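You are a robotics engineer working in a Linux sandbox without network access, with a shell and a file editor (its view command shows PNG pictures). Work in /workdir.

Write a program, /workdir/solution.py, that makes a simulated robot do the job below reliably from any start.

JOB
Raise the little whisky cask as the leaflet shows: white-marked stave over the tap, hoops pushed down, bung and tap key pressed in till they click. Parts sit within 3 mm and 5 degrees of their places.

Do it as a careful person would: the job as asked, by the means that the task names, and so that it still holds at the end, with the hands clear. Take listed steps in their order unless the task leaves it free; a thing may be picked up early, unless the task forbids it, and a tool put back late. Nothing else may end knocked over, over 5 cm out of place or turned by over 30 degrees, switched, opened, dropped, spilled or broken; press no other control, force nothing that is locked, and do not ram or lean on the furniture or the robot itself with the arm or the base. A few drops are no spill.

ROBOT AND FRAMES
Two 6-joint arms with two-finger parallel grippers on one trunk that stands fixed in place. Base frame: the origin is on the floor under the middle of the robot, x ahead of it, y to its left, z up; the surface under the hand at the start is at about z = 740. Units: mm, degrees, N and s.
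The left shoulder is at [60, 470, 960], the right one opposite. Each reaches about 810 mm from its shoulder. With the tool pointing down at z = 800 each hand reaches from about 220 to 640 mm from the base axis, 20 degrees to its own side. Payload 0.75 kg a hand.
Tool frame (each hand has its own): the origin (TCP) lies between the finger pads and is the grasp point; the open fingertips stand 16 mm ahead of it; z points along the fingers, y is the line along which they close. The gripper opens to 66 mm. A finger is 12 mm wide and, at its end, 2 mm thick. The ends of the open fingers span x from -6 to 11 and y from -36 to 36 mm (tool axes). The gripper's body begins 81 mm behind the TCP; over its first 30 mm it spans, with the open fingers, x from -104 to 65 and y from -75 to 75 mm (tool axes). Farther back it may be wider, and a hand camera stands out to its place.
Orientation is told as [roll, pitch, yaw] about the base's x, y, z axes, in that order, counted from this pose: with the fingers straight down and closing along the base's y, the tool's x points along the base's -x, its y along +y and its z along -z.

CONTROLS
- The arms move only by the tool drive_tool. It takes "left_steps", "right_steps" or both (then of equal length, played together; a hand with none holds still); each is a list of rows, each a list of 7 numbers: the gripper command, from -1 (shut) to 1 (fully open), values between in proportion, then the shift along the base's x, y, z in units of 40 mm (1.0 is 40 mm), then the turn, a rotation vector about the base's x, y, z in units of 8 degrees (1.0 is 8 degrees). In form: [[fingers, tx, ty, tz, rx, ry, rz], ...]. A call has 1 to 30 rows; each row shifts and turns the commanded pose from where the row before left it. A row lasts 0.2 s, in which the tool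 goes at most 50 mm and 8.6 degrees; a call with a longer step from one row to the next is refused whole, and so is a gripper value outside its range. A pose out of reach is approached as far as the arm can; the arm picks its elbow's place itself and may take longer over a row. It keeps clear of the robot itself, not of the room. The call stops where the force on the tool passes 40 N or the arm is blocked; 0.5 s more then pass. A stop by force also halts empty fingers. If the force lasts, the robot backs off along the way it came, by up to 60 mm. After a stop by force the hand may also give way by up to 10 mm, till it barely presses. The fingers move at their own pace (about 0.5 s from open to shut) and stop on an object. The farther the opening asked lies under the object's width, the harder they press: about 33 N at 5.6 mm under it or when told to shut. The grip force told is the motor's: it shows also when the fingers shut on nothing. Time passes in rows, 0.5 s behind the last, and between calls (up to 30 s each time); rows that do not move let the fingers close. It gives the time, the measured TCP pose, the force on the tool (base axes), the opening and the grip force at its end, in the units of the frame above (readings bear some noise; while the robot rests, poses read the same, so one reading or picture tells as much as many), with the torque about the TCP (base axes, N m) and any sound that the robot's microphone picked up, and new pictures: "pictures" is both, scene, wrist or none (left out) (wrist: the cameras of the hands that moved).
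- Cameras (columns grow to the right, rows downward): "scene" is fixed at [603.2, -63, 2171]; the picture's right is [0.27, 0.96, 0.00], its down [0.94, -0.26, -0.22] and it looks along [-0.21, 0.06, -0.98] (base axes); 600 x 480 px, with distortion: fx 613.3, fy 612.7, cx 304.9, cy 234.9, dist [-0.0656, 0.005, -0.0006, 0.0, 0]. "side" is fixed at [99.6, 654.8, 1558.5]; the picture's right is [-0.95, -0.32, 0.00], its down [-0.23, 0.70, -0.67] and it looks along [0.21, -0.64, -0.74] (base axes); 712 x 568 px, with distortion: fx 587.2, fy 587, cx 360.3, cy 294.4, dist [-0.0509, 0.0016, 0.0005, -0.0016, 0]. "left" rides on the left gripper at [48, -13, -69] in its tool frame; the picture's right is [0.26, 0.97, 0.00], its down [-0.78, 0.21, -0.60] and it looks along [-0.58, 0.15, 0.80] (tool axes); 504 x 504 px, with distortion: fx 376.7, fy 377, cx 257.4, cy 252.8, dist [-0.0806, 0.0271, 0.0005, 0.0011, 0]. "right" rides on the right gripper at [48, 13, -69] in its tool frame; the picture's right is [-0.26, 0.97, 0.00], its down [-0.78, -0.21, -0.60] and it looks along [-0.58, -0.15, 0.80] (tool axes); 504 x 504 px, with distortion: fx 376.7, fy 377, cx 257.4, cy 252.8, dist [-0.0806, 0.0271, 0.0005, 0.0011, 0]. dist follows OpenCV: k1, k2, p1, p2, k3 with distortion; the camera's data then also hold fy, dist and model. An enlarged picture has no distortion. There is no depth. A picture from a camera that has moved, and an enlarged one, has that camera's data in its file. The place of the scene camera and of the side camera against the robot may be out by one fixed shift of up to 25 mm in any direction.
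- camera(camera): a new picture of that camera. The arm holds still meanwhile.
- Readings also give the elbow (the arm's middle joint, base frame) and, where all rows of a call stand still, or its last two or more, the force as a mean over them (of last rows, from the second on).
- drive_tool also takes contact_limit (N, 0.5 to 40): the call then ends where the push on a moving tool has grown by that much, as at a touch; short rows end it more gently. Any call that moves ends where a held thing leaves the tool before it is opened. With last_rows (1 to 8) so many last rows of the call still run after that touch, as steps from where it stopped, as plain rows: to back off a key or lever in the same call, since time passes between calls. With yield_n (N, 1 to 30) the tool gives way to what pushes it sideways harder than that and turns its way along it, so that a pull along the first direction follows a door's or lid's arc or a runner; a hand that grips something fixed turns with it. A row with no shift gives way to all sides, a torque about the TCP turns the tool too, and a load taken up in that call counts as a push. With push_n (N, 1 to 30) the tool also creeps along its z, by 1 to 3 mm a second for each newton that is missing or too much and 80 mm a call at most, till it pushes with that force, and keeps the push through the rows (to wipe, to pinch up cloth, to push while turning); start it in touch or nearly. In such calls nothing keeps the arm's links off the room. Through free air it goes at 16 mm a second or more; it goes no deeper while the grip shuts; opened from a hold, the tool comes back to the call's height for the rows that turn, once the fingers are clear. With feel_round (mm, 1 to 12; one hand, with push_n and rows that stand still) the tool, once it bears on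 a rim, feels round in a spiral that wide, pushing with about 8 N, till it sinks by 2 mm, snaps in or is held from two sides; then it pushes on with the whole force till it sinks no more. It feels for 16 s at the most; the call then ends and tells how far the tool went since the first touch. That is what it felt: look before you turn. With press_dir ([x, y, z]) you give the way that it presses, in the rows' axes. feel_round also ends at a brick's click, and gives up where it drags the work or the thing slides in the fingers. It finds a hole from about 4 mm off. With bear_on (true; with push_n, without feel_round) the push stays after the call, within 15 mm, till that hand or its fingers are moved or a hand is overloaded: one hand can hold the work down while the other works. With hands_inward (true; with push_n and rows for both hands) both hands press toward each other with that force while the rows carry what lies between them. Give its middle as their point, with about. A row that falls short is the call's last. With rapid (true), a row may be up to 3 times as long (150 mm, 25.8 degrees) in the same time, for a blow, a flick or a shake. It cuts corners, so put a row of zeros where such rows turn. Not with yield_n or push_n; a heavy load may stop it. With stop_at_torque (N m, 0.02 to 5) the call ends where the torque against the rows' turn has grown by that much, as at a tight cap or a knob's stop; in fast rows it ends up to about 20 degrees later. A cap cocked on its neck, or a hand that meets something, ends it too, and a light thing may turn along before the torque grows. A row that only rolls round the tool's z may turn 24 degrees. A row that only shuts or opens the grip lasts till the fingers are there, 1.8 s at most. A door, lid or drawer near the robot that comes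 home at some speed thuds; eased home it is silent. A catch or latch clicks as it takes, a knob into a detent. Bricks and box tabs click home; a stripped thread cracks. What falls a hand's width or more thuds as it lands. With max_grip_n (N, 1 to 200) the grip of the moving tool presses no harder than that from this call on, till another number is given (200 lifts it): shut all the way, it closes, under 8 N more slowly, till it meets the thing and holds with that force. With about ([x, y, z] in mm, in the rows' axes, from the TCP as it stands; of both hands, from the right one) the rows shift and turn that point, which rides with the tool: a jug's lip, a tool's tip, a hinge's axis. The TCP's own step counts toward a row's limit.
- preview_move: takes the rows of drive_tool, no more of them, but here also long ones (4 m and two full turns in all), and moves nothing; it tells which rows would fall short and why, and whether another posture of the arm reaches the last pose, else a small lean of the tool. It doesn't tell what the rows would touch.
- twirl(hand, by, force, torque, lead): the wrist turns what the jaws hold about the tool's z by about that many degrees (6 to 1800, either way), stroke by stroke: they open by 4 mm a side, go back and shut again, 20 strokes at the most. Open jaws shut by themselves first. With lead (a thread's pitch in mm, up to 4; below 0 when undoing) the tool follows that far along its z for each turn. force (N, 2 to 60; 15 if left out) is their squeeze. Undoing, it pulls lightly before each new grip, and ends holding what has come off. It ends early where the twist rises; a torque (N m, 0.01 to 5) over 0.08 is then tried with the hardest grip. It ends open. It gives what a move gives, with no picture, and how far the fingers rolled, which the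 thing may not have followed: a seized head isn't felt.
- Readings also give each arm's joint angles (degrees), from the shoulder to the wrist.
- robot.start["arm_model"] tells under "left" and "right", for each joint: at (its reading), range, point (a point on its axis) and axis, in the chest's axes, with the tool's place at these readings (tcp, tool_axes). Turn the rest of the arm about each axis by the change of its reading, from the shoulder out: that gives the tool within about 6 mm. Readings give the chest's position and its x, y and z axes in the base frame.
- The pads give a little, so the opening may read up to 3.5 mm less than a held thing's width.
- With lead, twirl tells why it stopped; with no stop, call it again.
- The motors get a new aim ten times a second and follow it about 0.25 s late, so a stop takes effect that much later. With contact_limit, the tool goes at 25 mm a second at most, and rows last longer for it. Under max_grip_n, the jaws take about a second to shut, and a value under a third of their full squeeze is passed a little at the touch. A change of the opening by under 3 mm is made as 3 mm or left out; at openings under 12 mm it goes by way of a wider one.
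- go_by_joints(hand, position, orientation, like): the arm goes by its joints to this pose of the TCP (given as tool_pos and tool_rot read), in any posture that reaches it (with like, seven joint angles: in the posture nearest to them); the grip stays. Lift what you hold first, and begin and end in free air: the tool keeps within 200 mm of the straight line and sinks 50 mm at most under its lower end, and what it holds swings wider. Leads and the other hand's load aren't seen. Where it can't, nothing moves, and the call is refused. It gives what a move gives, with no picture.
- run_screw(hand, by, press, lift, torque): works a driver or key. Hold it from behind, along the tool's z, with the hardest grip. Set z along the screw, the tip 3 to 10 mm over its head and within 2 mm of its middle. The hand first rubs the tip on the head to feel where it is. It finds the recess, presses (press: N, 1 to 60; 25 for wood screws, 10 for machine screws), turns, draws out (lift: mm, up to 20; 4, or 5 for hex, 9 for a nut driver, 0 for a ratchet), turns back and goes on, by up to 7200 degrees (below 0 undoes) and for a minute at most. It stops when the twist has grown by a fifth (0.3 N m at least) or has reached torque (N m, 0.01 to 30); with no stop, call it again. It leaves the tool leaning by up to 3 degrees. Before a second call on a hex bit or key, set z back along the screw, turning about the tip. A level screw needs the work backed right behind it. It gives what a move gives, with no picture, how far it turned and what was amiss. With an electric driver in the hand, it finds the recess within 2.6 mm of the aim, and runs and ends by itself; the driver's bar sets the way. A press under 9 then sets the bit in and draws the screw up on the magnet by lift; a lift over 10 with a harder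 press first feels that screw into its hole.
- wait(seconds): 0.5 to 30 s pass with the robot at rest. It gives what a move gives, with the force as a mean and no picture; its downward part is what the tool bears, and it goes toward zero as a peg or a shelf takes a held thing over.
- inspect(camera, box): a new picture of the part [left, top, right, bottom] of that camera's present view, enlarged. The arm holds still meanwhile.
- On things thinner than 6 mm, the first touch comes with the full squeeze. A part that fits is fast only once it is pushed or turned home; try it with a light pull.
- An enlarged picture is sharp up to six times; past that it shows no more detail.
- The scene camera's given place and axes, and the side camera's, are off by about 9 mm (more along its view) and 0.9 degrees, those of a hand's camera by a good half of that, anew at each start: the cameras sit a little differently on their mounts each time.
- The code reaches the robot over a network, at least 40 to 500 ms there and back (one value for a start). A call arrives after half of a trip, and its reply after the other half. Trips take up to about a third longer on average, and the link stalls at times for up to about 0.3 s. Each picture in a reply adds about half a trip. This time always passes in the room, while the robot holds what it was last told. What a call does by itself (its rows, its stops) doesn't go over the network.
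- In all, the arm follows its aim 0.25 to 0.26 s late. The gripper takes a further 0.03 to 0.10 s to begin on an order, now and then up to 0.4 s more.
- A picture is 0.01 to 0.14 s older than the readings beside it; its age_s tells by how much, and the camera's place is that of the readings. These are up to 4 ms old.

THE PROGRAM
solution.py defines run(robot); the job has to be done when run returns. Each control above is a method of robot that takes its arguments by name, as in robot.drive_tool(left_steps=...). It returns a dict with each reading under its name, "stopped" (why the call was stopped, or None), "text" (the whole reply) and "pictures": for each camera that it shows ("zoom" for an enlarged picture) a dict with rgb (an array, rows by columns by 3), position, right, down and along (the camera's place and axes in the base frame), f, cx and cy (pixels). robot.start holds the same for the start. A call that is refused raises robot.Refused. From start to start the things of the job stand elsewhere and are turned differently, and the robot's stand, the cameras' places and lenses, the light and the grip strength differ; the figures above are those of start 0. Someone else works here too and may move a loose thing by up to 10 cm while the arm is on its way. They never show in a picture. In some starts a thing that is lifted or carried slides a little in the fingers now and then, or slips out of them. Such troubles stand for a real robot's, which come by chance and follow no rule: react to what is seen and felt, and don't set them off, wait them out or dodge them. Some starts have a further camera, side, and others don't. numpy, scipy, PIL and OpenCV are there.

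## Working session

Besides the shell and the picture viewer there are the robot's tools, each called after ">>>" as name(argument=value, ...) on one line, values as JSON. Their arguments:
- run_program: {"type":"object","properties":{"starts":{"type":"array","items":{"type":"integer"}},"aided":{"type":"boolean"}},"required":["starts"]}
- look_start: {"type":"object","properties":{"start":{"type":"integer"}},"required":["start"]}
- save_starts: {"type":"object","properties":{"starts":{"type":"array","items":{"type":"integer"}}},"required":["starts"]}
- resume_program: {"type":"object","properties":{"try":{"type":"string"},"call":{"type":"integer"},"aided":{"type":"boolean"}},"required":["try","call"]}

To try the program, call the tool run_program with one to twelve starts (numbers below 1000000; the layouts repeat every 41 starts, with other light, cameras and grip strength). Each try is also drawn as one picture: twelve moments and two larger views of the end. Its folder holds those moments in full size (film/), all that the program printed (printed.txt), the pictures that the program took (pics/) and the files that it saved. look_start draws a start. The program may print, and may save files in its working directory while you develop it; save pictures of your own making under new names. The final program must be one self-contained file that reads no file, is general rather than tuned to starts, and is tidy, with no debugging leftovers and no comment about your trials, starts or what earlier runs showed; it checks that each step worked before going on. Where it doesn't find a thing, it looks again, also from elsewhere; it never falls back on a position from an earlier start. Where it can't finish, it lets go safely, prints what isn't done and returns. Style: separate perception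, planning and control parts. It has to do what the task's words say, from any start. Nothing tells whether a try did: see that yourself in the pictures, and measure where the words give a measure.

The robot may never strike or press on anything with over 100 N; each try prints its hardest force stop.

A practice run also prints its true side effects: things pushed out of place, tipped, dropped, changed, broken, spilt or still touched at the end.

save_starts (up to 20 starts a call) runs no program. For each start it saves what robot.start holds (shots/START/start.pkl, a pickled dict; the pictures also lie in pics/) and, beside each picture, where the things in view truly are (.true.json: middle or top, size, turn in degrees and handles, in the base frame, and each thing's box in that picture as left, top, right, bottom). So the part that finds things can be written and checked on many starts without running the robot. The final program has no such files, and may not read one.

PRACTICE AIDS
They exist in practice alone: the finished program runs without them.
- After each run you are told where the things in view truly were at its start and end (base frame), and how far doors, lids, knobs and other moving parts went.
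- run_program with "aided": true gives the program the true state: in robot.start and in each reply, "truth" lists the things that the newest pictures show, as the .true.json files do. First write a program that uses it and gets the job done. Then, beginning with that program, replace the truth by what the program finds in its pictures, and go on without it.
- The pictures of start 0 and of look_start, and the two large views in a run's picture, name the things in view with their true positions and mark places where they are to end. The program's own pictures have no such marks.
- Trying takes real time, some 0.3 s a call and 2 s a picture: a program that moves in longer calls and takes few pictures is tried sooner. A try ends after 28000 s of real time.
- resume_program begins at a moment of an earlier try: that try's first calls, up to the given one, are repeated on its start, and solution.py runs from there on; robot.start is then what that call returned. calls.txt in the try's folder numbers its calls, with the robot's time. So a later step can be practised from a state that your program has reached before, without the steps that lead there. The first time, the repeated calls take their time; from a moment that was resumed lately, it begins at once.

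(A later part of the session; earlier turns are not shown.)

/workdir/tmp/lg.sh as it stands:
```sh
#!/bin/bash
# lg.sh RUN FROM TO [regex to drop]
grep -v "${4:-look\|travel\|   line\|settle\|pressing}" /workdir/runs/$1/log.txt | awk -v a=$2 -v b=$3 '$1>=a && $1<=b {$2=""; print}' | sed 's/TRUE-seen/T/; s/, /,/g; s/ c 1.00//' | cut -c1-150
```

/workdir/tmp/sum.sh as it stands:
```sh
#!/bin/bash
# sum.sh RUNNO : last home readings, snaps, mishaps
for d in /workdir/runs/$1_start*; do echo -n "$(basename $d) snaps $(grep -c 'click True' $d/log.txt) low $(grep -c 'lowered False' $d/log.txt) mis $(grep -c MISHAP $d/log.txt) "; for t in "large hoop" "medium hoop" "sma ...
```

>>> run_program(starts=[71,72,74,75,76,77,78,79,114,83,125,102])

```text
start 71: the program ran to its end; ended at 1593 s after 786 calls; force stops 0; side effects: none; picture: runs/033_start71/film.png
truly, at the start (base frame, mm): marked tap stave middle [411.0, 280.0, 815.0], turned 0.0 degrees; oak stave middle [475.0, 465.0, 815.0], turned 0.0 degrees; oak stave middle [475.0, 428.0, 815.0], turned 0.0 degrees; oak stave middle [475.0, 391.0, 815.0], turned 0.0 degrees; oak stave middle [475.0, 354.0, 815.0], turned 0.0 degrees; oak stave middle [475.0, 317.0, 815.0], turned 0.0 degrees; oak stave middle [475.0, 280.0, 815.0], turned 0.0 degrees; oak stave middle [411.0, 465.0, 815.0], turned 0.0 degrees; oak stave middle [411.0, 428.0, 815.0], turned 0.0 degrees; oak stave middle [411.0, 391.0, 815.0], turned 0.0 degrees; oak stave middle [411.0, 354.0, 815.0], turned 0.0 degrees; oak stave middle [411.0, 317.0, 815.0], turned 0.0 degrees; large hoop middle [347.0, -22.0, 747.0], turned -9.0 degrees; medium hoop middle [570.0, 166.0, 747.0], turned -92.0 degrees; small hoop middle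 [287.0, 454.0, 747.0], turned -82.0 degrees; cask lid middle [272.0, 294.0, 757.0], turned 87.0 degrees
truly, at the end (base frame, mm): marked tap stave middle [345.0, 145.0, 872.0], turned -90.0 degrees; oak stave middle [372.0, 193.0, 872.0], turned -150.0 degrees; oak stave middle [400.0, 201.0, 872.0], turned -180.0 degrees; oak stave middle [456.0, 145.0, 872.0], turned 90.0 degrees; oak stave middle [428.0, 97.0, 872.0], turned 30.0 degrees; oak stave middle [448.0, 117.0, 872.0], turned 60.0 degrees; oak stave middle [448.0, 173.0, 872.0], turned 120.0 degrees; oak stave middle [352.0, 173.0, 872.0], turned -120.0 degrees; oak stave middle [427.0, 193.0, 872.0], turned 150.0 degrees; oak stave middle [400.0, 90.0, 872.0], turned 0.0 degrees; oak stave middle [372.0, 97.0, 872.0], turned -30.0 degrees; oak stave middle [352.0, 117.0, 872.0], turned -60.0 degrees; large hoop middle [400.0, 145.0, 844.0], turned -157.0 degrees; medium hoop middle [400.0, 145.0, 884.0], turned -160.0 degrees; small hoop middle [400.0, 145.0, 921.0], turned 40.0 degrees; cask lid middle [400.0, 145.0, 951.0], turned 129.0 degrees
calls 786 sim 1593.4 real 1875

start 72: the program ran to its end; ended at 2140 s after 1016 calls; force stops 0; side effects: none; picture: runs/033_start72/film.png
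truly, at the start (base frame, mm): marked tap stave middle [461.0, 130.0, 815.0], turned 0.0 degrees; oak stave middle [525.0, 315.0, 815.0], turned 0.0 degrees; oak stave middle [525.0, 278.0, 815.0], turned 0.0 degrees; oak stave middle [525.0, 241.0, 815.0], turned 0.0 degrees; oak stave middle [525.0, 204.0, 815.0], turned 0.0 degrees; oak stave middle [525.0, 167.0, 815.0], turned 0.0 degrees; oak stave middle [525.0, 130.0, 815.0], turned 0.0 degrees; oak stave middle [461.0, 315.0, 815.0], turned 0.0 degrees; oak stave middle [461.0, 278.0, 815.0], turned 0.0 degrees; oak stave middle [461.0, 241.0, 815.0], turned 0.0 degrees; oak stave middle [461.0, 204.0, 815.0], turned 0.0 degrees; oak stave middle [461.0, 167.0, 815.0], turned 0.0 degrees; large hoop middle [355.0, -199.0, 747.0], turned 173.0 degrees; medium hoop middle [596.0, -206.0, 747.0], turned -3.0 degrees; small hoop middle [628.0, 216.0, 747.0], turned 85.0 degrees; cask lid middle [347.0, 175.0, 757.0], turned 106.0 degrees
truly, at the end (base frame, mm): marked tap stave middle [395.0, -5.0, 872.0], turned -90.0 degrees; oak stave middle [423.0, 43.0, 872.0], turned -150.0 degrees; oak stave middle [479.0, 43.0, 872.0], turned 149.0 degrees; oak stave middle [506.0, -5.0, 872.0], turned 90.0 degrees; oak stave middle [423.0, -53.0, 872.0], turned -30.0 degrees; oak stave middle [402.0, -33.0, 872.0], turned -60.0 degrees; oak stave middle [402.0, 23.0, 872.0], turned -120.0 degrees; oak stave middle [498.0, -32.0, 872.0], turned 60.0 degrees; oak stave middle [478.0, -52.0, 872.0], turned 30.0 degrees; oak stave middle [499.0, 23.0, 872.0], turned 120.0 degrees; oak stave middle [451.0, 51.0, 872.0], turned 180.0 degrees; oak stave middle [450.0, -60.0, 872.0], turned 0.0 degrees; large hoop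 middle [450.0, -4.0, 844.0], turned -11.0 degrees; medium hoop middle [450.0, -5.0, 883.0], turned 10.0 degrees; small hoop middle [450.0, -5.0, 922.0], turned 116.0 degrees; cask lid middle [451.0, -4.0, 951.0], turned 132.0 degrees
calls 1016 sim 2139.5 real 2480

start 74: the program ran to its end; ended at 1855 s after 868 calls; force stops 0; side effects: none; picture: runs/033_start74/film.png
truly, at the start (base frame, mm): marked tap stave middle [461.0, 230.0, 815.0], turned 0.0 degrees; oak stave middle [525.0, 415.0, 815.0], turned 0.0 degrees; oak stave middle [525.0, 378.0, 815.0], turned 0.0 degrees; oak stave middle [525.0, 341.0, 815.0], turned 0.0 degrees; oak stave middle [525.0, 304.0, 815.0], turned 0.0 degrees; oak stave middle [525.0, 267.0, 815.0], turned 0.0 degrees; oak stave middle [525.0, 230.0, 815.0], turned 0.0 degrees; oak stave middle [461.0, 415.0, 815.0], turned 0.0 degrees; oak stave middle [461.0, 378.0, 815.0], turned 0.0 degrees; oak stave middle [461.0, 341.0, 815.0], turned 0.0 degrees; oak stave middle [461.0, 304.0, 815.0], turned 0.0 degrees; oak stave middle [461.0, 267.0, 815.0], turned 0.0 degrees; large hoop middle [381.0, -79.0, 747.0], turned 98.0 degrees; medium hoop middle [613.0, 120.0, 747.0], turned -80.0 degrees; small hoop middle [329.0, 402.0, 747.0], turned 83.0 degrees; cask lid middle [335.0, 244.0, 757.0], turned 89.0 degrees
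truly, at the end (base frame, mm): marked tap stave middle [395.0, 95.0, 872.0], turned -90.0 degrees; oak stave middle [402.0, 122.0, 872.0], turned -120.0 degrees; oak stave middle [450.0, 150.0, 872.0], turned 180.0 degrees; oak stave middle [499.0, 122.0, 872.0], turned 119.0 degrees; oak stave middle [506.0, 95.0, 872.0], turned 90.0 degrees; oak stave middle [402.0, 67.0, 872.0], turned -60.0 degrees; oak stave middle [478.0, 143.0, 872.0], turned 150.0 degrees; oak stave middle [423.0, 143.0, 872.0], turned -150.0 degrees; oak stave middle [422.0, 47.0, 872.0], turned -30.0 degrees; oak stave middle [451.0, 39.0, 872.0], turned 0.0 degrees; oak stave middle [499.0, 67.0, 872.0], turned 60.0 degrees; oak stave middle [479.0, 47.0, 872.0], turned 30.0 degrees; large hoop middle [450.0, 95.0, 843.0], turned 108.0 degrees; medium hoop middle [450.0, 95.0, 883.0], turned -74.0 degrees; small hoop middle [450.0, 95.0, 924.0], turned -42.0 degrees; cask lid middle [451.0, 95.0, 951.0], turned -151.0 degrees
calls 868 sim 1854.5 real 2230

start 75: the program ran to its end; ended at 1694 s after 913 calls; force stops 0; side effects: none; picture: runs/033_start75/film.png
truly, at the start (base frame, mm): marked tap stave middle [411.0, 131.0, 815.0], turned 0.0 degrees; oak stave middle [475.0, 316.0, 815.0], turned 0.0 degrees; oak stave middle [475.0, 279.0, 815.0], turned 0.0 degrees; oak stave middle [475.0, 242.0, 815.0], turned 0.0 degrees; oak stave middle [475.0, 205.0, 815.0], turned 0.0 degrees; oak stave middle [475.0, 168.0, 815.0], turned 0.0 degrees; oak stave middle [475.0, 131.0, 815.0], turned 0.0 degrees; oak stave middle [411.0, 316.0, 815.0], turned 0.0 degrees; oak stave middle [411.0, 279.0, 815.0], turned 0.0 degrees; oak stave middle [411.0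, 242.0, 815.0], turned 0.0 degrees; oak stave middle [411.0, 205.0, 815.0], turned 0.0 degrees; oak stave middle [411.0, 168.0, 815.0], turned 0.0 degrees; large hoop middle [283.0, -182.0, 747.0], turned 86.0 degrees; medium hoop middle [525.0, -297.0, 747.0], turned 105.0 degrees; small hoop middle [288.0, 280.0, 747.0], turned 99.0 degrees; cask lid middle [284.0, 136.0, 757.0], turned 91.0 degrees
truly, at the end (base frame, mm): marked tap stave middle [345.0, -5.0, 872.0], turned -90.0 degrees; oak stave middle [352.0, -33.0, 872.0], turned -60.0 degrees; oak stave middle [372.0, 43.0, 872.0], turned -150.0 degrees; oak stave middle [448.0, 23.0, 872.0], turned 120.0 degrees; oak stave middle [428.0, 43.0, 872.0], turned 150.0 degrees; oak stave middle [400.0, 50.0, 872.0], turned 180.0 degrees; oak stave middle [352.0, 23.0, 872.0], turned -120.0 degrees; oak stave middle [449.0, -32.0, 872.0], turned 61.0 degrees; oak stave middle [428.0, -53.0, 872.0], turned 30.0 degrees; oak stave middle [400.0, -60.0, 872.0], turned 0.0 degrees; oak stave middle [373.0, -53.0, 872.0], turned -30.0 degrees; oak stave middle [456.0, -5.0, 872.0], turned 90.0 degrees; large hoop middle [400.0, -5.0, 843.0], turned -123.0 degrees; medium hoop middle [400.0, -5.0, 883.0], turned 37.0 degrees; small hoop middle [400.0, -5.0, 922.0], turned -24.0 degrees; cask lid middle [400.0, -5.0, 951.0], turned -169.0 degrees
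Trying again: stopped in row 7 (right hand): the held thing left the tool; the commanded pose is now the measured one
calls 913 sim 1693.8 real 1936

start 76: the program ran to its end; ended at 1630 s after 811 calls; force stops 0; side effects: none; picture: runs/033_start76/film.png
truly, at the start (base frame, mm): marked tap stave middle [461.0, 230.0, 815.0], turned 0.0 degrees; oak stave middle [525.0, 415.0, 815.0], turned 0.0 degrees; oak stave middle [525.0, 378.0, 815.0], turned 0.0 degrees; oak stave middle [525.0, 341.0, 815.0], turned 0.0 degrees; oak stave middle [525.0, 304.0, 815.0], turned 0.0 degrees; oak stave middle [525.0, 267.0, 815.0], turned 0.0 degrees; oak stave middle [525.0, 230.0, 815.0], turned 0.0 degrees; oak stave middle [461.0, 415.0, 815.0], turned 0.0 degrees; oak stave middle [461.0, 378.0, 815.0], turned 0.0 degrees; oak stave middle [461.0, 341.0, 815.0], turned 0.0 degrees; oak stave middle [461.0, 304.0, 815.0], turned 0.0 degrees; oak stave middle [461.0, 267.0, 815.0], turned 0.0 degrees; large hoop middle [414.0, -82.0, 747.0], turned -94.0 degrees; medium hoop middle [584.0, -84.0, 747.0], turned -83.0 degrees; small hoop middle [349.0, 407.0, 747.0], turned 101.0 degrees; cask lid middle [358.0, 239.0, 757.0], turned 85.0 degrees
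truly, at the end (base frame, mm): marked tap stave middle [395.0, 95.0, 872.0], turned -90.0 degrees; oak stave middle [402.0, 123.0, 872.0], turned -120.0 degrees; oak stave middle [450.0, 150.0, 872.0], turned 180.0 degrees; oak stave middle [402.0, 67.0, 872.0], turned -60.0 degrees; oak stave middle [505.0, 95.0, 872.0], turned 90.0 degrees; oak stave middle [498.0, 122.0, 872.0], turned 120.0 degrees; oak stave middle [478.0, 143.0, 872.0], turned 150.0 degrees; oak stave middle [422.0, 143.0, 872.0], turned -150.0 degrees; oak stave middle [422.0, 47.0, 872.0], turned -30.0 degrees; oak stave middle [498.0, 67.0, 872.0], turned 60.0 degrees; oak stave middle [478.0, 47.0, 872.0], turned 29.0 degrees; oak stave middle [450.0, 39.0, 872.0], turned 0.0 degrees; large hoop middle [450.0, 95.0, 844.0], turned -68.0 degrees; medium hoop middle [450.0, 95.0, 883.0], turned -85.0 degrees; small hoop middle [450.0, 95.0, 921.0], turned -139.0 degrees; cask lid middle [449.0, 96.0, 951.0], turned -135.0 degrees
calls 811 sim 1630.3 real 1901

start 77: the program ran to its end; ended at 1838 s after 939 calls; force stops 0; side effects: none; picture: runs/033_start77/film.png
truly, at the start (base frame, mm): marked tap stave middle [361.0, 181.0, 815.0], turned 0.0 degrees; oak stave middle [425.0, 366.0, 815.0], turned 0.0 degrees; oak stave middle [425.0, 329.0, 815.0], turned 0.0 degrees; oak stave middle [425.0, 292.0, 815.0], turned 0.0 degrees; oak stave middle [425.0, 255.0, 815.0], turned 0.0 degrees; oak stave middle [425.0, 218.0, 815.0], turned 0.0 degrees; oak stave middle [425.0, 181.0, 815.0], turned 0.0 degrees; oak stave middle [361.0, 366.0, 815.0], turned 0.0 degrees; oak stave middle [361.0, 329.0, 815.0], turned 0.0 degrees; oak stave middle [361.0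, 292.0, 815.0], turned 0.0 degrees; oak stave middle [361.0, 255.0, 815.0], turned 0.0 degrees; oak stave middle [361.0, 218.0, 815.0], turned 0.0 degrees; large hoop middle [247.0, -159.0, 747.0], turned 71.0 degrees; medium hoop middle [424.0, -133.0, 747.0], turned 82.0 degrees; small hoop middle [254.0, 350.0, 747.0], turned 82.0 degrees; cask lid middle [242.0, 183.0, 757.0], turned 90.0 degrees
truly, at the end (base frame, mm): marked tap stave middle [295.0, 45.0, 872.0], turned -90.0 degrees; oak stave middle [302.0, 73.0, 872.0], turned -120.0 degrees; oak stave middle [322.0, 93.0, 872.0], turned -150.0 degrees; oak stave middle [406.0, 45.0, 872.0], turned 90.0 degrees; oak stave middle [398.0, 73.0, 872.0], turned 120.0 degrees; oak stave middle [378.0, 93.0, 872.0], turned 150.0 degrees; oak stave middle [350.0, 100.0, 872.0], turned -180.0 degrees; oak stave middle [398.0, 17.0, 872.0], turned 60.0 degrees; oak stave middle [323.0, -3.0, 872.0], turned -30.0 degrees; oak stave middle [378.0, -3.0, 872.0], turned 30.0 degrees; oak stave middle [351.0, -10.0, 872.0], turned 0.0 degrees; oak stave middle [302.0, 17.0, 872.0], turned -60.0 degrees; large hoop middle [350.0, 45.0, 844.0], turned -131.0 degrees; medium hoop middle [350.0, 45.0, 883.0], turned 147.0 degrees; small hoop middle [350.0, 45.0, 922.0], turned -170.0 degrees; cask lid middle [350.0, 46.0, 951.0], turned 121.0 degrees
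Trying again: the small hoop is no longer where it was
calls 939 sim 1837.9 real 2258

start 78: the program ran to its end; ended at 1518 s after 775 calls; force stops 0; side effects: none; picture: runs/033_start78/film.png
truly, at the start (base frame, mm): marked tap stave middle [411.0, 330.0, 815.0], turned 0.0 degrees; oak stave middle [475.0, 515.0, 815.0], turned 0.0 degrees; oak stave middle [475.0, 478.0, 815.0], turned 0.0 degrees; oak stave middle [475.0, 441.0, 815.0], turned 0.0 degrees; oak stave middle [475.0, 404.0, 815.0], turned 0.0 degrees; oak stave middle [475.0, 367.0, 815.0], turned 0.0 degrees; oak stave middle [475.0, 330.0, 815.0], turned 0.0 degrees; oak stave middle [411.0, 515.0, 815.0], turned 0.0 degrees; oak stave middle [411.0, 478.0, 815.0], turned 0.0 degrees; oak stave middle [411.0, 441.0, 815.0], turned 0.0 degrees; oak stave middle [411.0, 404.0, 815.0], turned 0.0 degrees; oak stave middle [411.0, 367.0, 815.0], turned 0.0 degrees; large hoop middle [329.0, -18.0, 747.0], turned 105.0 degrees; medium hoop middle [534.0, 9.0, 747.0], turned 10.0 degrees; small hoop middle [309.0, 488.0, 747.0], turned 95.0 degrees; cask lid middle [300.0, 340.0, 757.0], turned 89.0 degrees
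truly, at the end (base frame, mm): marked tap stave middle [345.0, 194.0, 872.0], turned -90.0 degrees; oak stave middle [352.0, 222.0, 872.0], turned -120.0 degrees; oak stave middle [372.0, 243.0, 872.0], turned -150.0 degrees; oak stave middle [399.0, 250.0, 872.0], turned 180.0 degrees; oak stave middle [448.0, 223.0, 872.0], turned 120.0 degrees; oak stave middle [399.0, 140.0, 872.0], turned 0.0 degrees; oak stave middle [372.0, 147.0, 872.0], turned -30.0 degrees; oak stave middle [428.0, 243.0, 872.0], turned 150.0 degrees; oak stave middle [455.0, 195.0, 872.0], turned 90.0 degrees; oak stave middle [448.0, 167.0, 872.0], turned 60.0 degrees; oak stave middle [428.0, 147.0, 872.0], turned 30.0 degrees; oak stave middle [352.0, 167.0, 872.0], turned -60.0 degrees; large hoop middle [400.0, 195.0, 844.0], turned -35.0 degrees; medium hoop middle [400.0, 195.0, 882.0], turned -16.0 degrees; small hoop middle [400.0, 195.0, 923.0], turned 126.0 degrees; cask lid middle [401.0, 195.0, 951.0], turned -111.0 degrees
calls 775 sim 1517.5 real 1725

start 79: the program ran to its end; ended at 1707 s after 783 calls; force stops 0; side effects: none; picture: runs/033_start79/film.png
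truly, at the start (base frame, mm): marked tap stave middle [361.0, 180.0, 815.0], turned 0.0 degrees; oak stave middle [425.0, 365.0, 815.0], turned 0.0 degrees; oak stave middle [425.0, 328.0, 815.0], turned 0.0 degrees; oak stave middle [425.0, 291.0, 815.0], turned 0.0 degrees; oak stave middle [425.0, 254.0, 815.0], turned 0.0 degrees; oak stave middle [425.0, 217.0, 815.0], turned 0.0 degrees; oak stave middle [425.0, 180.0, 815.0], turned 0.0 degrees; oak stave middle [361.0, 365.0, 815.0], turned 0.0 degrees; oak stave middle [361.0, 328.0, 815.0], turned 0.0 degrees; oak stave middle [361.0, 291.0, 815.0], turned 0.0 degrees; oak stave middle [361.0, 254.0, 815.0], turned 0.0 degrees; oak stave middle [361.0, 217.0, 815.0], turned 0.0 degrees; large hoop middle [239.0, -125.0, 747.0], turned 93.0 degrees; medium hoop middle [498.0, -120.0, 747.0], turned 99.0 degrees; small hoop middle [260.0, 333.0, 747.0], turned 92.0 degrees; cask lid middle [233.0, 195.0, 757.0], turned 92.0 degrees
truly, at the end (base frame, mm): marked tap stave middle [294.0, 46.0, 872.0], turned -90.0 degrees; oak stave middle [350.0, 100.0, 872.0], turned 180.0 degrees; oak stave middle [322.0, 93.0, 872.0], turned -150.0 degrees; oak stave middle [405.0, 45.0, 872.0], turned 90.0 degrees; oak stave middle [398.0, 73.0, 872.0], turned 120.0 degrees; oak stave middle [302.0, 73.0, 872.0], turned -120.0 degrees; oak stave middle [378.0, 93.0, 872.0], turned 150.0 degrees; oak stave middle [398.0, 17.0, 872.0], turned 60.0 degrees; oak stave middle [322.0, -3.0, 872.0], turned -30.0 degrees; oak stave middle [378.0, -3.0, 872.0], turned 30.0 degrees; oak stave middle [350.0, -10.0, 872.0], turned 0.0 degrees; oak stave middle [302.0, 18.0, 872.0], turned -60.0 degrees; large hoop middle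 [350.0, 45.0, 844.0], turned 39.0 degrees; medium hoop middle [350.0, 45.0, 883.0], turned 117.0 degrees; small hoop middle [350.0, 45.0, 921.0], turned 114.0 degrees; cask lid middle [351.0, 45.0, 951.0], turned 116.0 degrees
calls 783 sim 1707.3 real 1931

start 114: the program ran to its end; ended at 2110 s after 869 calls; force stops 0; side effects: none; picture: runs/033_start114/film.png
truly, at the start (base frame, mm): marked tap stave middle [361.0, -20.0, 815.0], turned 0.0 degrees; oak stave middle [425.0, 165.0, 815.0], turned 0.0 degrees; oak stave middle [425.0, 128.0, 815.0], turned 0.0 degrees; oak stave middle [425.0, 91.0, 815.0], turned 0.0 degrees; oak stave middle [425.0, 54.0, 815.0], turned 0.0 degrees; oak stave middle [425.0, 17.0, 815.0], turned 0.0 degrees; oak stave middle [425.0, -20.0, 815.0], turned 0.0 degrees; oak stave middle [361.0, 165.0, 815.0], turned 0.0 degrees; oak stave middle [361.0, 128.0, 815.0], turned 0.0 degrees; oak stave middle [361.0, 91.0, 815.0], turned 0.0 degrees; oak stave middle [361.0, 54.0, 815.0], turned 0.0 degrees; oak stave middle [361.0, 17.0, 815.0], turned 0.0 degrees; large hoop middle [277.0, -367.0, 747.0], turned 90.0 degrees; medium hoop middle [517.0, -366.0, 747.0], turned 5.0 degrees; small hoop middle [247.0, 155.0, 747.0], turned 78.0 degrees; cask lid middle [255.0, -8.0, 757.0], turned 98.0 degrees
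truly, at the end (base frame, mm): marked tap stave middle [295.0, -155.0, 872.0], turned -90.0 degrees; oak stave middle [302.0, -182.0, 872.0], turned -60.0 degrees; oak stave middle [302.0, -127.0, 872.0], turned -120.0 degrees; oak stave middle [322.0, -203.0, 872.0], turned -30.0 degrees; oak stave middle [398.0, -183.0, 872.0], turned 60.0 degrees; oak stave middle [398.0, -127.0, 872.0], turned 120.0 degrees; oak stave middle [405.0, -155.0, 872.0], turned 90.0 degrees; oak stave middle [322.0, -107.0, 872.0], turned -150.0 degrees; oak stave middle [350.0, -210.0, 872.0], turned 0.0 degrees; oak stave middle [378.0, -203.0, 872.0], turned 30.0 degrees; oak stave middle [378.0, -107.0, 872.0], turned 150.0 degrees; oak stave middle [350.0, -100.0, 872.0], turned -180.0 degrees; large hoop middle [350.0, -155.0, 843.0], turned -42.0 degrees; medium hoop middle [350.0, -155.0, 882.0], turned 169.0 degrees; small hoop middle [350.0, -155.0, 922.0], turned 59.0 degrees; cask lid middle [350.0, -154.0, 951.0], turned -2.0 degrees
calls 869 sim 2109.8 real 2371

start 83: the program ran to its end; ended at 1514 s after 812 calls; force stops 0; side effects: none; picture: runs/033_start83/film.png
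truly, at the start (base frame, mm): marked tap stave middle [361.0, 181.0, 815.0], turned 0.0 degrees; oak stave middle [425.0, 366.0, 815.0], turned 0.0 degrees; oak stave middle [425.0, 329.0, 815.0], turned 0.0 degrees; oak stave middle [425.0, 292.0, 815.0], turned 0.0 degrees; oak stave middle [425.0, 255.0, 815.0], turned 0.0 degrees; oak stave middle [425.0, 218.0, 815.0], turned 0.0 degrees; oak stave middle [425.0, 181.0, 815.0], turned 0.0 degrees; oak stave middle [361.0, 366.0, 815.0], turned 0.0 degrees; oak stave middle [361.0, 329.0, 815.0], turned 0.0 degrees; oak stave middle [361.0, 292.0, 815.0], turned 0.0 degrees; oak stave middle [361.0, 255.0, 815.0], turned 0.0 degrees; oak stave middle [361.0, 218.0, 815.0], turned 0.0 degrees; large hoop middle [255.0, -120.0, 747.0], turned 90.0 degrees; medium hoop middle [488.0, -135.0, 747.0], turned -76.0 degrees; small hoop middle [249.0, 362.0, 747.0], turned 82.0 degrees; cask lid middle [232.0, 185.0, 757.0], turned 89.0 degrees
truly, at the end (base frame, mm): marked tap stave middle [295.0, 45.0, 872.0], turned -90.0 degrees; oak stave middle [322.0, 93.0, 872.0], turned -150.0 degrees; oak stave middle [302.0, 73.0, 872.0], turned -120.0 degrees; oak stave middle [405.0, 46.0, 872.0], turned 90.0 degrees; oak stave middle [398.0, 73.0, 872.0], turned 120.0 degrees; oak stave middle [378.0, 93.0, 872.0], turned 150.0 degrees; oak stave middle [350.0, 101.0, 872.0], turned -180.0 degrees; oak stave middle [398.0, 18.0, 872.0], turned 60.0 degrees; oak stave middle [323.0, -3.0, 872.0], turned -30.0 degrees; oak stave middle [378.0, -3.0, 872.0], turned 30.0 degrees; oak stave middle [351.0, -10.0, 872.0], turned 0.0 degrees; oak stave middle [302.0, 17.0, 872.0], turned -60.0 degrees; large hoop middle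 [350.0, 45.0, 844.0], turned 2.0 degrees; medium hoop middle [350.0, 45.0, 882.0], turned -65.0 degrees; small hoop middle [350.0, 45.0, 923.0], turned -158.0 degrees; cask lid middle [351.0, 45.0, 951.0], turned -74.0 degrees
calls 812 sim 1513.6 real 1804

start 125: the program ran to its end; ended at 1762 s after 877 calls; force stops 0; side effects: none; picture: runs/033_start125/film.png
truly, at the start (base frame, mm): marked tap stave middle [411.0, 131.0, 815.0], turned 0.0 degrees; oak stave middle [475.0, 316.0, 815.0], turned 0.0 degrees; oak stave middle [475.0, 279.0, 815.0], turned 0.0 degrees; oak stave middle [475.0, 242.0, 815.0], turned 0.0 degrees; oak stave middle [475.0, 205.0, 815.0], turned 0.0 degrees; oak stave middle [475.0, 168.0, 815.0], turned 0.0 degrees; oak stave middle [475.0, 131.0, 815.0], turned 0.0 degrees; oak stave middle [411.0, 316.0, 815.0], turned 0.0 degrees; oak stave middle [411.0, 279.0, 815.0], turned 0.0 degrees; oak stave middle [411.0, 242.0, 815.0], turned 0.0 degrees; oak stave middle [411.0, 205.0, 815.0], turned 0.0 degrees; oak stave middle [411.0, 168.0, 815.0], turned 0.0 degrees; large hoop middle [359.0, -194.0, 747.0], turned 78.0 degrees; medium hoop middle [532.0, -196.0, 747.0], turned 21.0 degrees; small hoop middle [293.0, 317.0, 747.0], turned 0.0 degrees; cask lid middle [299.0, 151.0, 757.0], turned 95.0 degrees
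truly, at the end (base frame, mm): marked tap stave middle [345.0, -5.0, 872.0], turned -90.0 degrees; oak stave middle [352.0, -33.0, 872.0], turned -60.0 degrees; oak stave middle [372.0, 43.0, 872.0], turned -150.0 degrees; oak stave middle [448.0, 23.0, 872.0], turned 120.0 degrees; oak stave middle [428.0, 43.0, 872.0], turned 150.0 degrees; oak stave middle [400.0, 50.0, 872.0], turned -180.0 degrees; oak stave middle [352.0, 22.0, 872.0], turned -120.0 degrees; oak stave middle [428.0, -53.0, 872.0], turned 30.0 degrees; oak stave middle [448.0, -33.0, 872.0], turned 60.0 degrees; oak stave middle [401.0, -60.0, 872.0], turned 0.0 degrees; oak stave middle [373.0, -53.0, 872.0], turned -30.0 degrees; oak stave middle [456.0, -5.0, 872.0], turned 90.0 degrees; large hoop middle [400.0, -5.0, 843.0], turned 108.0 degrees; medium hoop middle [400.0, -5.0, 883.0], turned 59.0 degrees; small hoop middle [400.0, -5.0, 923.0], turned -134.0 degrees; cask lid middle [402.0, -5.0, 951.0], turned 140.0 degrees
calls 877 sim 1762.0 real 1950

start 102: the program ran to its end; ended at 1639 s after 874 calls; force stops 0; side effects: none; picture: runs/033_start102/film.png
truly, at the start (base frame, mm): marked tap stave middle [361.0, 180.0, 815.0], turned 0.0 degrees; oak stave middle [425.0, 365.0, 815.0], turned 0.0 degrees; oak stave middle [425.0, 328.0, 815.0], turned 0.0 degrees; oak stave middle [425.0, 291.0, 815.0], turned 0.0 degrees; oak stave middle [425.0, 254.0, 815.0], turned 0.0 degrees; oak stave middle [425.0, 217.0, 815.0], turned 0.0 degrees; oak stave middle [425.0, 180.0, 815.0], turned 0.0 degrees; oak stave middle [361.0, 365.0, 815.0], turned 0.0 degrees; oak stave middle [361.0, 328.0, 815.0], turned 0.0 degrees; oak stave middle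 [361.0, 291.0, 815.0], turned 0.0 degrees; oak stave middle [361.0, 254.0, 815.0], turned 0.0 degrees; oak stave middle [361.0, 217.0, 815.0], turned 0.0 degrees; large hoop middle [295.0, -158.0, 747.0], turned 74.0 degrees; medium hoop middle [485.0, -136.0, 747.0], turned 10.0 degrees; small hoop middle [237.0, 360.0, 747.0], turned 84.0 degrees; cask lid middle [241.0, 192.0, 757.0], turned 82.0 degrees
truly, at the end (base frame, mm): marked tap stave middle [295.0, 45.0, 872.0], turned -90.0 degrees; oak stave middle [302.0, 73.0, 872.0], turned -120.0 degrees; oak stave middle [322.0, 93.0, 872.0], turned -150.0 degrees; oak stave middle [406.0, 45.0, 872.0], turned 90.0 degrees; oak stave middle [399.0, 72.0, 872.0], turned 120.0 degrees; oak stave middle [378.0, 93.0, 872.0], turned 150.0 degrees; oak stave middle [350.0, 100.0, 872.0], turned 180.0 degrees; oak stave middle [398.0, 17.0, 872.0], turned 60.0 degrees; oak stave middle [323.0, -3.0, 872.0], turned -30.0 degrees; oak stave middle [378.0, -3.0, 872.0], turned 30.0 degrees; oak stave middle [350.0, -10.0, 872.0], turned 0.0 degrees; oak stave middle [302.0, 18.0, 872.0], turned -60.0 degrees; large hoop middle [350.0, 45.0, 843.0], turned -10.0 degrees; medium hoop middle [350.0, 45.0, 882.0], turned 69.0 degrees; small hoop middle [350.0, 45.0, 922.0], turned -46.0 degrees; cask lid middle [350.0, 46.0, 951.0], turned 76.0 degrees
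Trying again: the medium hoop is not in the fingers
calls 874 sim 1638.5 real 1889
```

```bash
cd /workdir; tmp/sum.sh 033; for d in runs/033_*; do grep -h "MISHAP" $d/log.txt | sed "s|^|$(basename $d) |" | cut -c1-140; done
```

```text
033_start102 snaps 2 low 0 mis 1 [0.0,0.3,-0.9] [-0.7,0.7,-0.7] [-0.8,0.5,0.8] [0.1,-0.5,0.1] [-0.2,0.0,0.8] [0.8,2.4,-1.5,-0.4] 
033_start114 snaps 2 low 0 mis 0 [0.4,2.2,2.0] [0.3,-1.4,0.7] [-0.7,-0.5,2.9] [0.2,0.1,0.2] [-0.4,0.3,-0.4] [0.9,-1.0,0.3,-0.3] 
033_start125 snaps 3 low 0 mis 0 [0.4,-0.5,-2.1] [0.5,0.7,-0.5] [0.4,0.9,1.7] [0.2,0.2,0.2] [0.3,-0.5,-2.1] [0.8,0.6,0.2,-0.3] 
033_start71 snaps 2 low 0 mis 0 [1.3,1.7,-1.3] [1.2,-0.3,1.9] [-1.5,0.5,-2.1] [0.4,-0.2,0.3] [-0.2,-0.0,0.1] [0.9,1.3,-0.7,-0.8] 
033_start72 snaps 2 low 0 mis 0 [1.4,2.1,0.6] [0.1,-0.8,-1.0] [-0.4,0.5,-1.6] [0.1,-0.0,-0.2] [0.6,0.6,-0.6] [0.2,2.2,0.0,0.1] 
033_start74 snaps 2 low 0 mis 0 [1.1,0.1,-3.1] [0.7,0.1,1.5] [1.5,1.5,2.3] [0.4,-0.3,-0.0] [0.3,0.1,0.9] [0.8,1.7,-1.3,-0.2] 
033_start75 snaps 2 low 0 mis 1 [0.8,-0.9,-1.2] [-0.1,-1.0,-0.0] [-0.7,-0.6,-2.6] [0.5,-0.1,-0.2] [0.1,-0.2,-0.1] [1.5,-1.4,-1.8,-1.4] 
033_start76 snaps 2 low 2 mis 0 [0.9,-0.7,-0.6] [0.8,-2.6,1.9] [-1.0,1.0,1.8] [0.5,-0.4,0.2] [0.4,-0.8,-0.1] [0.7,-1.2,0.3,-0.3] 
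033_start77 snaps 2 low 2 mis 1 [1.1,2.6,-0.7] [-0.0,-1.2,-2.4] [-0.0,0.4,-0.1] [0.9,-0.4,0.3] [0.1,-1.0,0.6] [0.7,0.9,0.3,-0.9] 
033_start78 snaps 2 low 0 mis 0 [1.2,2.0,-0.2] [-0.8,0.2,-1.3] [0.5,1.0,-0.5] [0.6,0.2,-0.0] [-0.2,0.0,0.2] [1.0,-0.8,-1.4,0.2] 
033_start79 snaps 2 low 0 mis 0 [1.4,-1.7,1.3] [-0.4,-2.0,-1.7] [-1.4,1.2,0.2] [0.7,-0.3,-0.0] [-0.3,-0.1,0.4] [0.1,0.3,-0.8,-1.0] 
033_start83 snaps 2 low 0 mis 0 [1.1,-0.3,-1.4] [-0.1,-0.2,1.1] [0.2,0.8,-0.7] [0.3,-0.2,-0.1] [0.1,0.5,-0.8] [0.7,1.6,-1.4,0.5] 
033_start102  496  915.3 MISHAP the medium hoop is not in the fingers
033_start75  518  944.4 MISHAP stopped in row 7 (right hand): the held thing left the tool; the commanded pose is now the measured one
033_start77  640 1245.4 MISHAP the small hoop is no longer where it was
```

View /workdir/runs/033_start71/film.png

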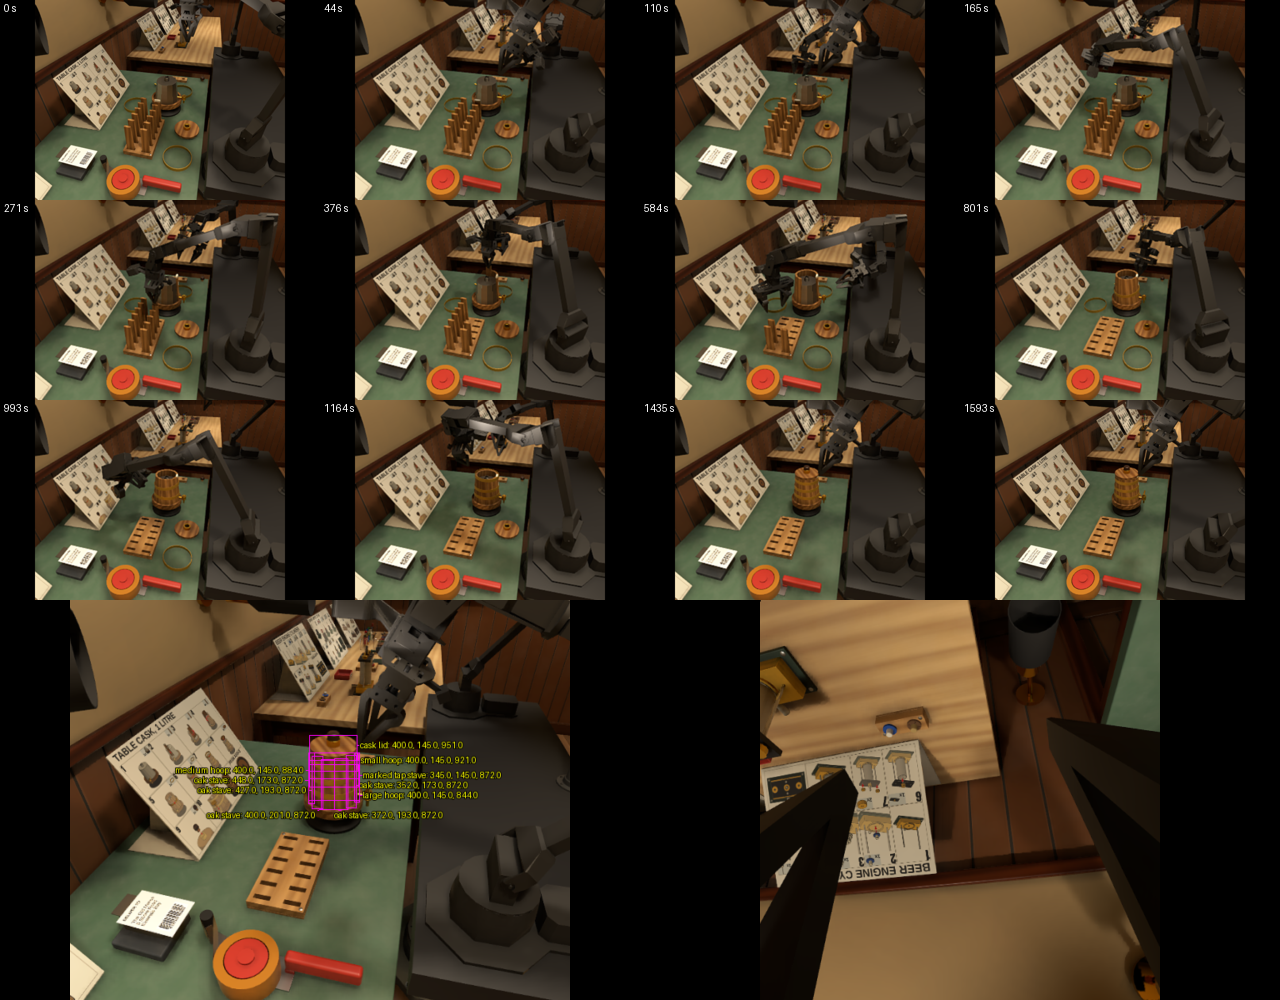

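```bash
cd /workdir && for r in 71 76 79; do echo == $r; n=$(grep -n "before fitting the small" runs/033_start$r/log.txt | cut -d: -f2 | awk '{print $1}'); m=$(grep "before pressing in the lid" runs/033_start$r/log.txt | awk '{print $1}'); tmp/lg.sh 033_start$r $n $m "look\|travel\|   line\|settle\|pressing\|shut\|in_fingers" | cut -c1-120; done; echo == 125; n=$(grep "before pressing in the lid" runs/033_start125/log.txt | awk '{print $1}');  tmp/lg.sh 033_start125 $n 2000 "look\|travel\|   line\|settle\|   pressing\|shut" | cut -c1-120
```

```text
== 71
532  CHECKPOINT before fitting the small hoop
533  TAKE left small hoop grip 9 slant 11 [-113.1,309.4,0.0] yaw -106 tilt 0
535  at_rest small hoop 1 sup 0.87 n 110 c 0.47 [-113.0,309.6,0.2] yaw -106 tilt 0
548  lowered True [0.1,0.2,-0.2,-0.2,-0.0,-0.0]
551  PRESS [-0.0,-0.0,-14.0] at [55.5,12.4,209.8] r 56.9 7.0
558  pressed to [55.4,13.1,202.6] r 57.0 click False
565  at_rest small hoop 2 sup 0.80 n 312 home[-0.1,-0.4,23.0,0.7,5.4,-0.0]
565  PUSH_DOWN end left az 180 slant 5 r 53.2 z 217.7 depth 15.4
573  PRESS [0.0,-0.0,-26.0] at [-52.9,-0.1,220.4] r 52.9 18.1
578  pressed to [-54.8,0.0,203.2] r 54.8 click False
584  at_rest small hoop 2 sup 0.81 n 299 home[-0.5,-0.3,16.2,-0.3,-3.4,-0.0]
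584  PUSH_DOWN edge left az 0 slant 15 r 53.7 z 209.0 depth 18.2
588  PRESS [-0.0,-0.0,-26.0] at [53.6,-1.1,211.4] r 53.6 20.6
594  pressed to [54.3,0.0,202.5] r 54.3 click False
595  PRESS [-0.0,-0.0,-26.0] at [55.3,-0.6,205.4] r 55.3 14.7
599  pressed to [56.0,2.9,191.6] r 56.0 click False
605  at_rest small hoop 2 sup 0.86 n 187 home[-0.3,-0.4,8.5,2.4,7.1,-0.0]
605  PUSH_DOWN edge left az 180 slant 15 r 53.0 z 205.2 depth 16.6
613  PRESS [0.0,-0.0,-26.0] at [-52.5,-0.8,207.9] r 52.6 19.4
618  pressed to [-57.5,0.6,186.2] r 57.5 click False
624  at_rest small hoop 2 sup 0.91 n 110 home[-0.0,0.2,0.4,-0.5,-4.0,-0.0]
624  PUSH_DOWN edge left az 0 slant 15 r 54.5 z 193.7 depth 3.4
629  PRESS [-7.0,-0.0,-26.0] at [54.8,2.0,197.9] r 54.8 7.6
634  pressed to [55.6,4.9,190.3] r 55.8 click False
640  at_rest small hoop 2 sup 0.90 n 104 home[0.0,-0.1,-1.5,0.5,-2.1,0.0]
== 76
539  CHECKPOINT before fitting the small hoop
540  TAKE left small hoop grip 8 slant 11 [-100.8,312.3,0.0] yaw -46 tilt 0
542  at_rest small hoop 1 sup 0.90 n 70 c 0.62 [-101.0,312.5,0.1] yaw -46 tilt 0
558  lowered True [-0.1,0.4,-0.4,0.1,-0.1,-0.2]
562  PRESS [-0.0,-0.0,-14.0] at [16.5,54.1,207.8] r 56.6 5.0
566  pressed to [16.3,55.1,201.7] r 57.5 click False
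575  at_rest small hoop 2 sup 0.80 n 297 home[0.4,0.4,20.2,-0.1,4.6,0.0]
575  PUSH_DOWN edge left az -120 slant 15 r 53.5 z 213.9 depth 19.8
579  PRESS [0.0,0.0,-26.0] at [-27.9,-46.1,216.0] r 53.9 21.8
586  pressed to [-29.9,-45.2,202.4] r 54.2 click False
587  PRESS [0.0,0.0,-26.0] at [-27.9,-47.0,204.8] r 54.7 10.7
590  pressed to [-31.4,-46.3,193.0] r 56.0 click False
596  at_rest small hoop 2 sup 0.87 n 225 home[-0.2,0.3,11.3,-6.5,-6.4,0.0]
596  PUSH_DOWN edge left az 30 slant 15 r 51.8 z 209.5 depth 21.5
606  PRESS [-0.0,-0.0,-26.0] at [44.4,25.2,214.4] r 51.1 26.4
611  pressed to [45.0,27.7,202.4] r 52.8 click False
619  PRESS [-0.0,-0.0,-26.0] at [46.4,26.8,205.8] r 53.5 17.8
624  pressed to [45.7,27.6,202.5] r 53.4 click False
625  PRESS [-0.0,-0.0,-26.0] at [46.8,27.0,206.2] r 54.0 18.2
632  pressed to [46.0,27.9,202.3] r 53.8 click False
635  PRESS [-0.0,-0.0,-26.0] at [47.7,27.9,205.3] r 55.3 17.3
639  pressed to [46.4,32.0,186.4] r 56.4 click False
645  at_rest small hoop 2 sup 0.92 n 107 home[0.0,0.1,0.6,1.4,3.9,0.0]
645  PUSH_DOWN edge left az -120 slant 15 r 54.5 z 194.1 depth 3.8
651  PRESS [3.5,6.1,-26.0] at [-28.7,-47.0,198.1] r 55.0 7.9
655  pressed to [-30.3,-46.4,191.1] r 55.4 click False
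661  at_rest small hoop 2 sup 0.89 n 107 home[0.0,0.3,-1.0,1.0,1.8,-0.0]
== 79
553  CHECKPOINT before fitting the small hoop
554  TAKE left small hoop grip 12 slant 11 [-90.3,289.3,-0.1] yaw 52 tilt 0
556  at_rest small hoop 1 sup 0.96 n 73 c 0.86 [-90.2,288.9,-0.1] yaw 52 tilt 0
568  lowered True [0.4,0.3,-0.3,-0.2,-0.1,-0.1]
571  PRESS [-0.0,-0.0,-14.0] at [12.0,55.8,209.9] r 57.1 7.1
575  pressed to [14.3,56.9,203.4] r 58.7 click False
583  at_rest small hoop 2 sup 0.90 n 307 home[1.1,0.1,22.9,-0.1,4.4,-0.0]
583  PUSH_DOWN end right az -90 slant 5 r 52.6 z 216.6 depth 14.3
588  PRESS [0.0,0.0,-26.0] at [0.8,-52.6,219.2] r 52.6 16.9
592  pressed to [1.6,-56.2,204.5] r 56.2 click False
598  at_rest small hoop 2 sup 0.90 n 298 home[-0.1,-0.8,17.0,2.1,-3.7,-0.0]
598  PUSH_DOWN edge left az 90 slant 15 r 53.6 z 210.5 depth 19.4
601  PRESS [-0.0,-0.0,-26.0] at [1.4,53.9,212.4] r 53.9 21.2
606  pressed to [0.9,57.6,191.6] r 57.6 click False
612  at_rest small hoop 2 sup 0.93 n 214 home[0.1,0.2,10.0,-1.7,7.1,0.0]
612  PUSH_DOWN edge right az -90 slant 15 r 52.7 z 206.5 depth 18.4
615  PRESS [0.0,0.0,-26.0] at [0.3,-52.5,209.8] r 52.5 21.8
619  pressed to [-0.4,-57.3,187.4] r 57.3 click False
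625  at_rest small hoop 2 sup 0.92 n 112 home[0.0,-0.0,1.6,0.6,-3.2,-0.0]
625  PUSH_DOWN edge left az 90 slant 15 r 54.5 z 194.3 depth 4.5
629  PRESS [-0.0,-7.0,-26.0] at [2.2,54.8,197.1] r 54.9 7.4
634  pressed to [2.2,56.5,188.4] r 56.5 click False
640  at_rest small hoop 2 sup 0.93 n 111 home[-0.1,-0.1,-1.4,1.2,0.2,0.0]
== 125
712  CHECKPOINT before pressing in the lid
713  TAKE left lid grip 6 slant 20 [-100.6,156.0,-0.1] yaw -119 tilt 0
715  at_rest lid 1 sup 0.85 n 112 c 0.77 [-100.8,155.9,-0.0] yaw -119 tilt 0
728  in_fingers 2 sup 0.79 n 192 [-0.2,-0.1,0.3,0.0,-0.1,0.0]
734  lowered True [-0.5,-1.1,-0.2,-0.3,0.0,-0.0]
741  at_rest lid 2 sup 0.82 n 266 home[0.4,-0.6,0.2,0.2,0.2,0.0]
742  CHECKPOINT before pressing in the bung
743  TAKE right bung grip 6 slant 20 [-162.1,-194.6,-0.0] yaw 144 tilt 0
745  at_rest bung 1 sup 0.90 n 82 c 0.77 [-162.1,-194.4,-0.1] yaw 144 tilt 0
754  in_fingers 2 sup 0.82 n 115 [-0.1,0.1,-0.3,0.2,0.6,-0.2]
758  lowered True [0.9,1.6,3.5,0.7,-0.5,0.0]
765  at_rest bung 2 sup 0.86 n 148 home[1.7,0.7,11.2,0.7,-2.3,0.0]
765  TAKE right bung grip 6 slant 22 home[1.8,-0.2,11.2,-0.6,-2.3,0.0]
768  at_rest bung 1 sup 0.89 n 76 home[1.7,-0.5,10.8,-0.7,-2.6,0.0]
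773  PRESS [-0.0,-0.0,-30.0] at [2.2,2.9,248.8] r 3.6 15.8
776  TEXT heard: snap
777  pressed to [1.4,2.4,237.9] r 2.8 click True
784  at_rest bung 2 sup 0.83 n 150 home[0.3,0.1,0.3,-0.5,-2.1,0.0]
785  CHECKPOINT before pressing in the tap key
786  TAKE right tap key grip 5 slant 0 [79.5,-309.1,12.5] yaw -95 tilt 103
788  at_rest tap key 1 sup 0.80 n 80 c 0.84 [79.6,-309.1,12.5] yaw -95 tilt 103
799  in_fingers 2 sup 0.80 n 142 [0.0,0.8,-0.1,0.4,-0.1,0.0]
803  lowered True [-0.6,-0.2,0.5,-0.0,-0.0,0.1]
811  at_rest tap key 2 sup 0.73 n 175 c 0.83 [-159.2,-99.3,12.6] yaw 60 tilt 103
812  TAKE right tap key grip 12 slant 38 [-159.2,-99.3,12.6] yaw 60 tilt 103
814  at_rest tap key 1 sup 0.86 n 91 c 0.94 [-159.2,-99.3,12.6] yaw 60 tilt 103
826  in_fingers 2 sup 0.69 n 154 [0.2,0.1,-0.4,-0.8,-0.2,-0.0]
829  lowered True [0.3,-0.0,0.8,0.0,-0.0,0.1]
836  at_rest tap key 2 sup 0.75 n 121 home[-0.0,-0.1,11.0,0.3,0.2,0.9]
836  TAKE left tap key grip 84 slant 15 home[-0.0,-0.1,11.0,0.3,0.2,0.9]
840  at_rest tap key 1 sup 0.83 n 60 home[0.1,0.3,12.5,-0.8,-0.8,0.8]
845  PRESS [-0.0,-0.0,-30.0] at [-88.1,0.5,121.1] r 88.1 17.5
847  TEXT heard: snap
848  pressed to [-88.3,0.3,110.6] r 88.3 click True
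855  at_rest tap key 2 sup 0.78 n 110 home[-0.1,-0.2,1.5,0.1,-0.3,-0.2]
855  TAKE left tap key grip 84 slant 15 home[-0.1,-0.2,1.5,0.1,-0.3,-0.2]
857  at_rest tap key 1 sup 0.88 n 56 home[-0.2,-0.3,1.5,0.2,-0.3,0.0]
865  PRESS [-0.0,-0.0,-34.0] at [-89.5,0.4,108.6] r 89.5 6.5
867  pressed to [-89.4,0.5,107.9] r 89.4 click True
875  at_rest tap key 2 sup 0.85 n 110 home[-0.0,0.0,0.8,0.6,0.2,-0.3]
```

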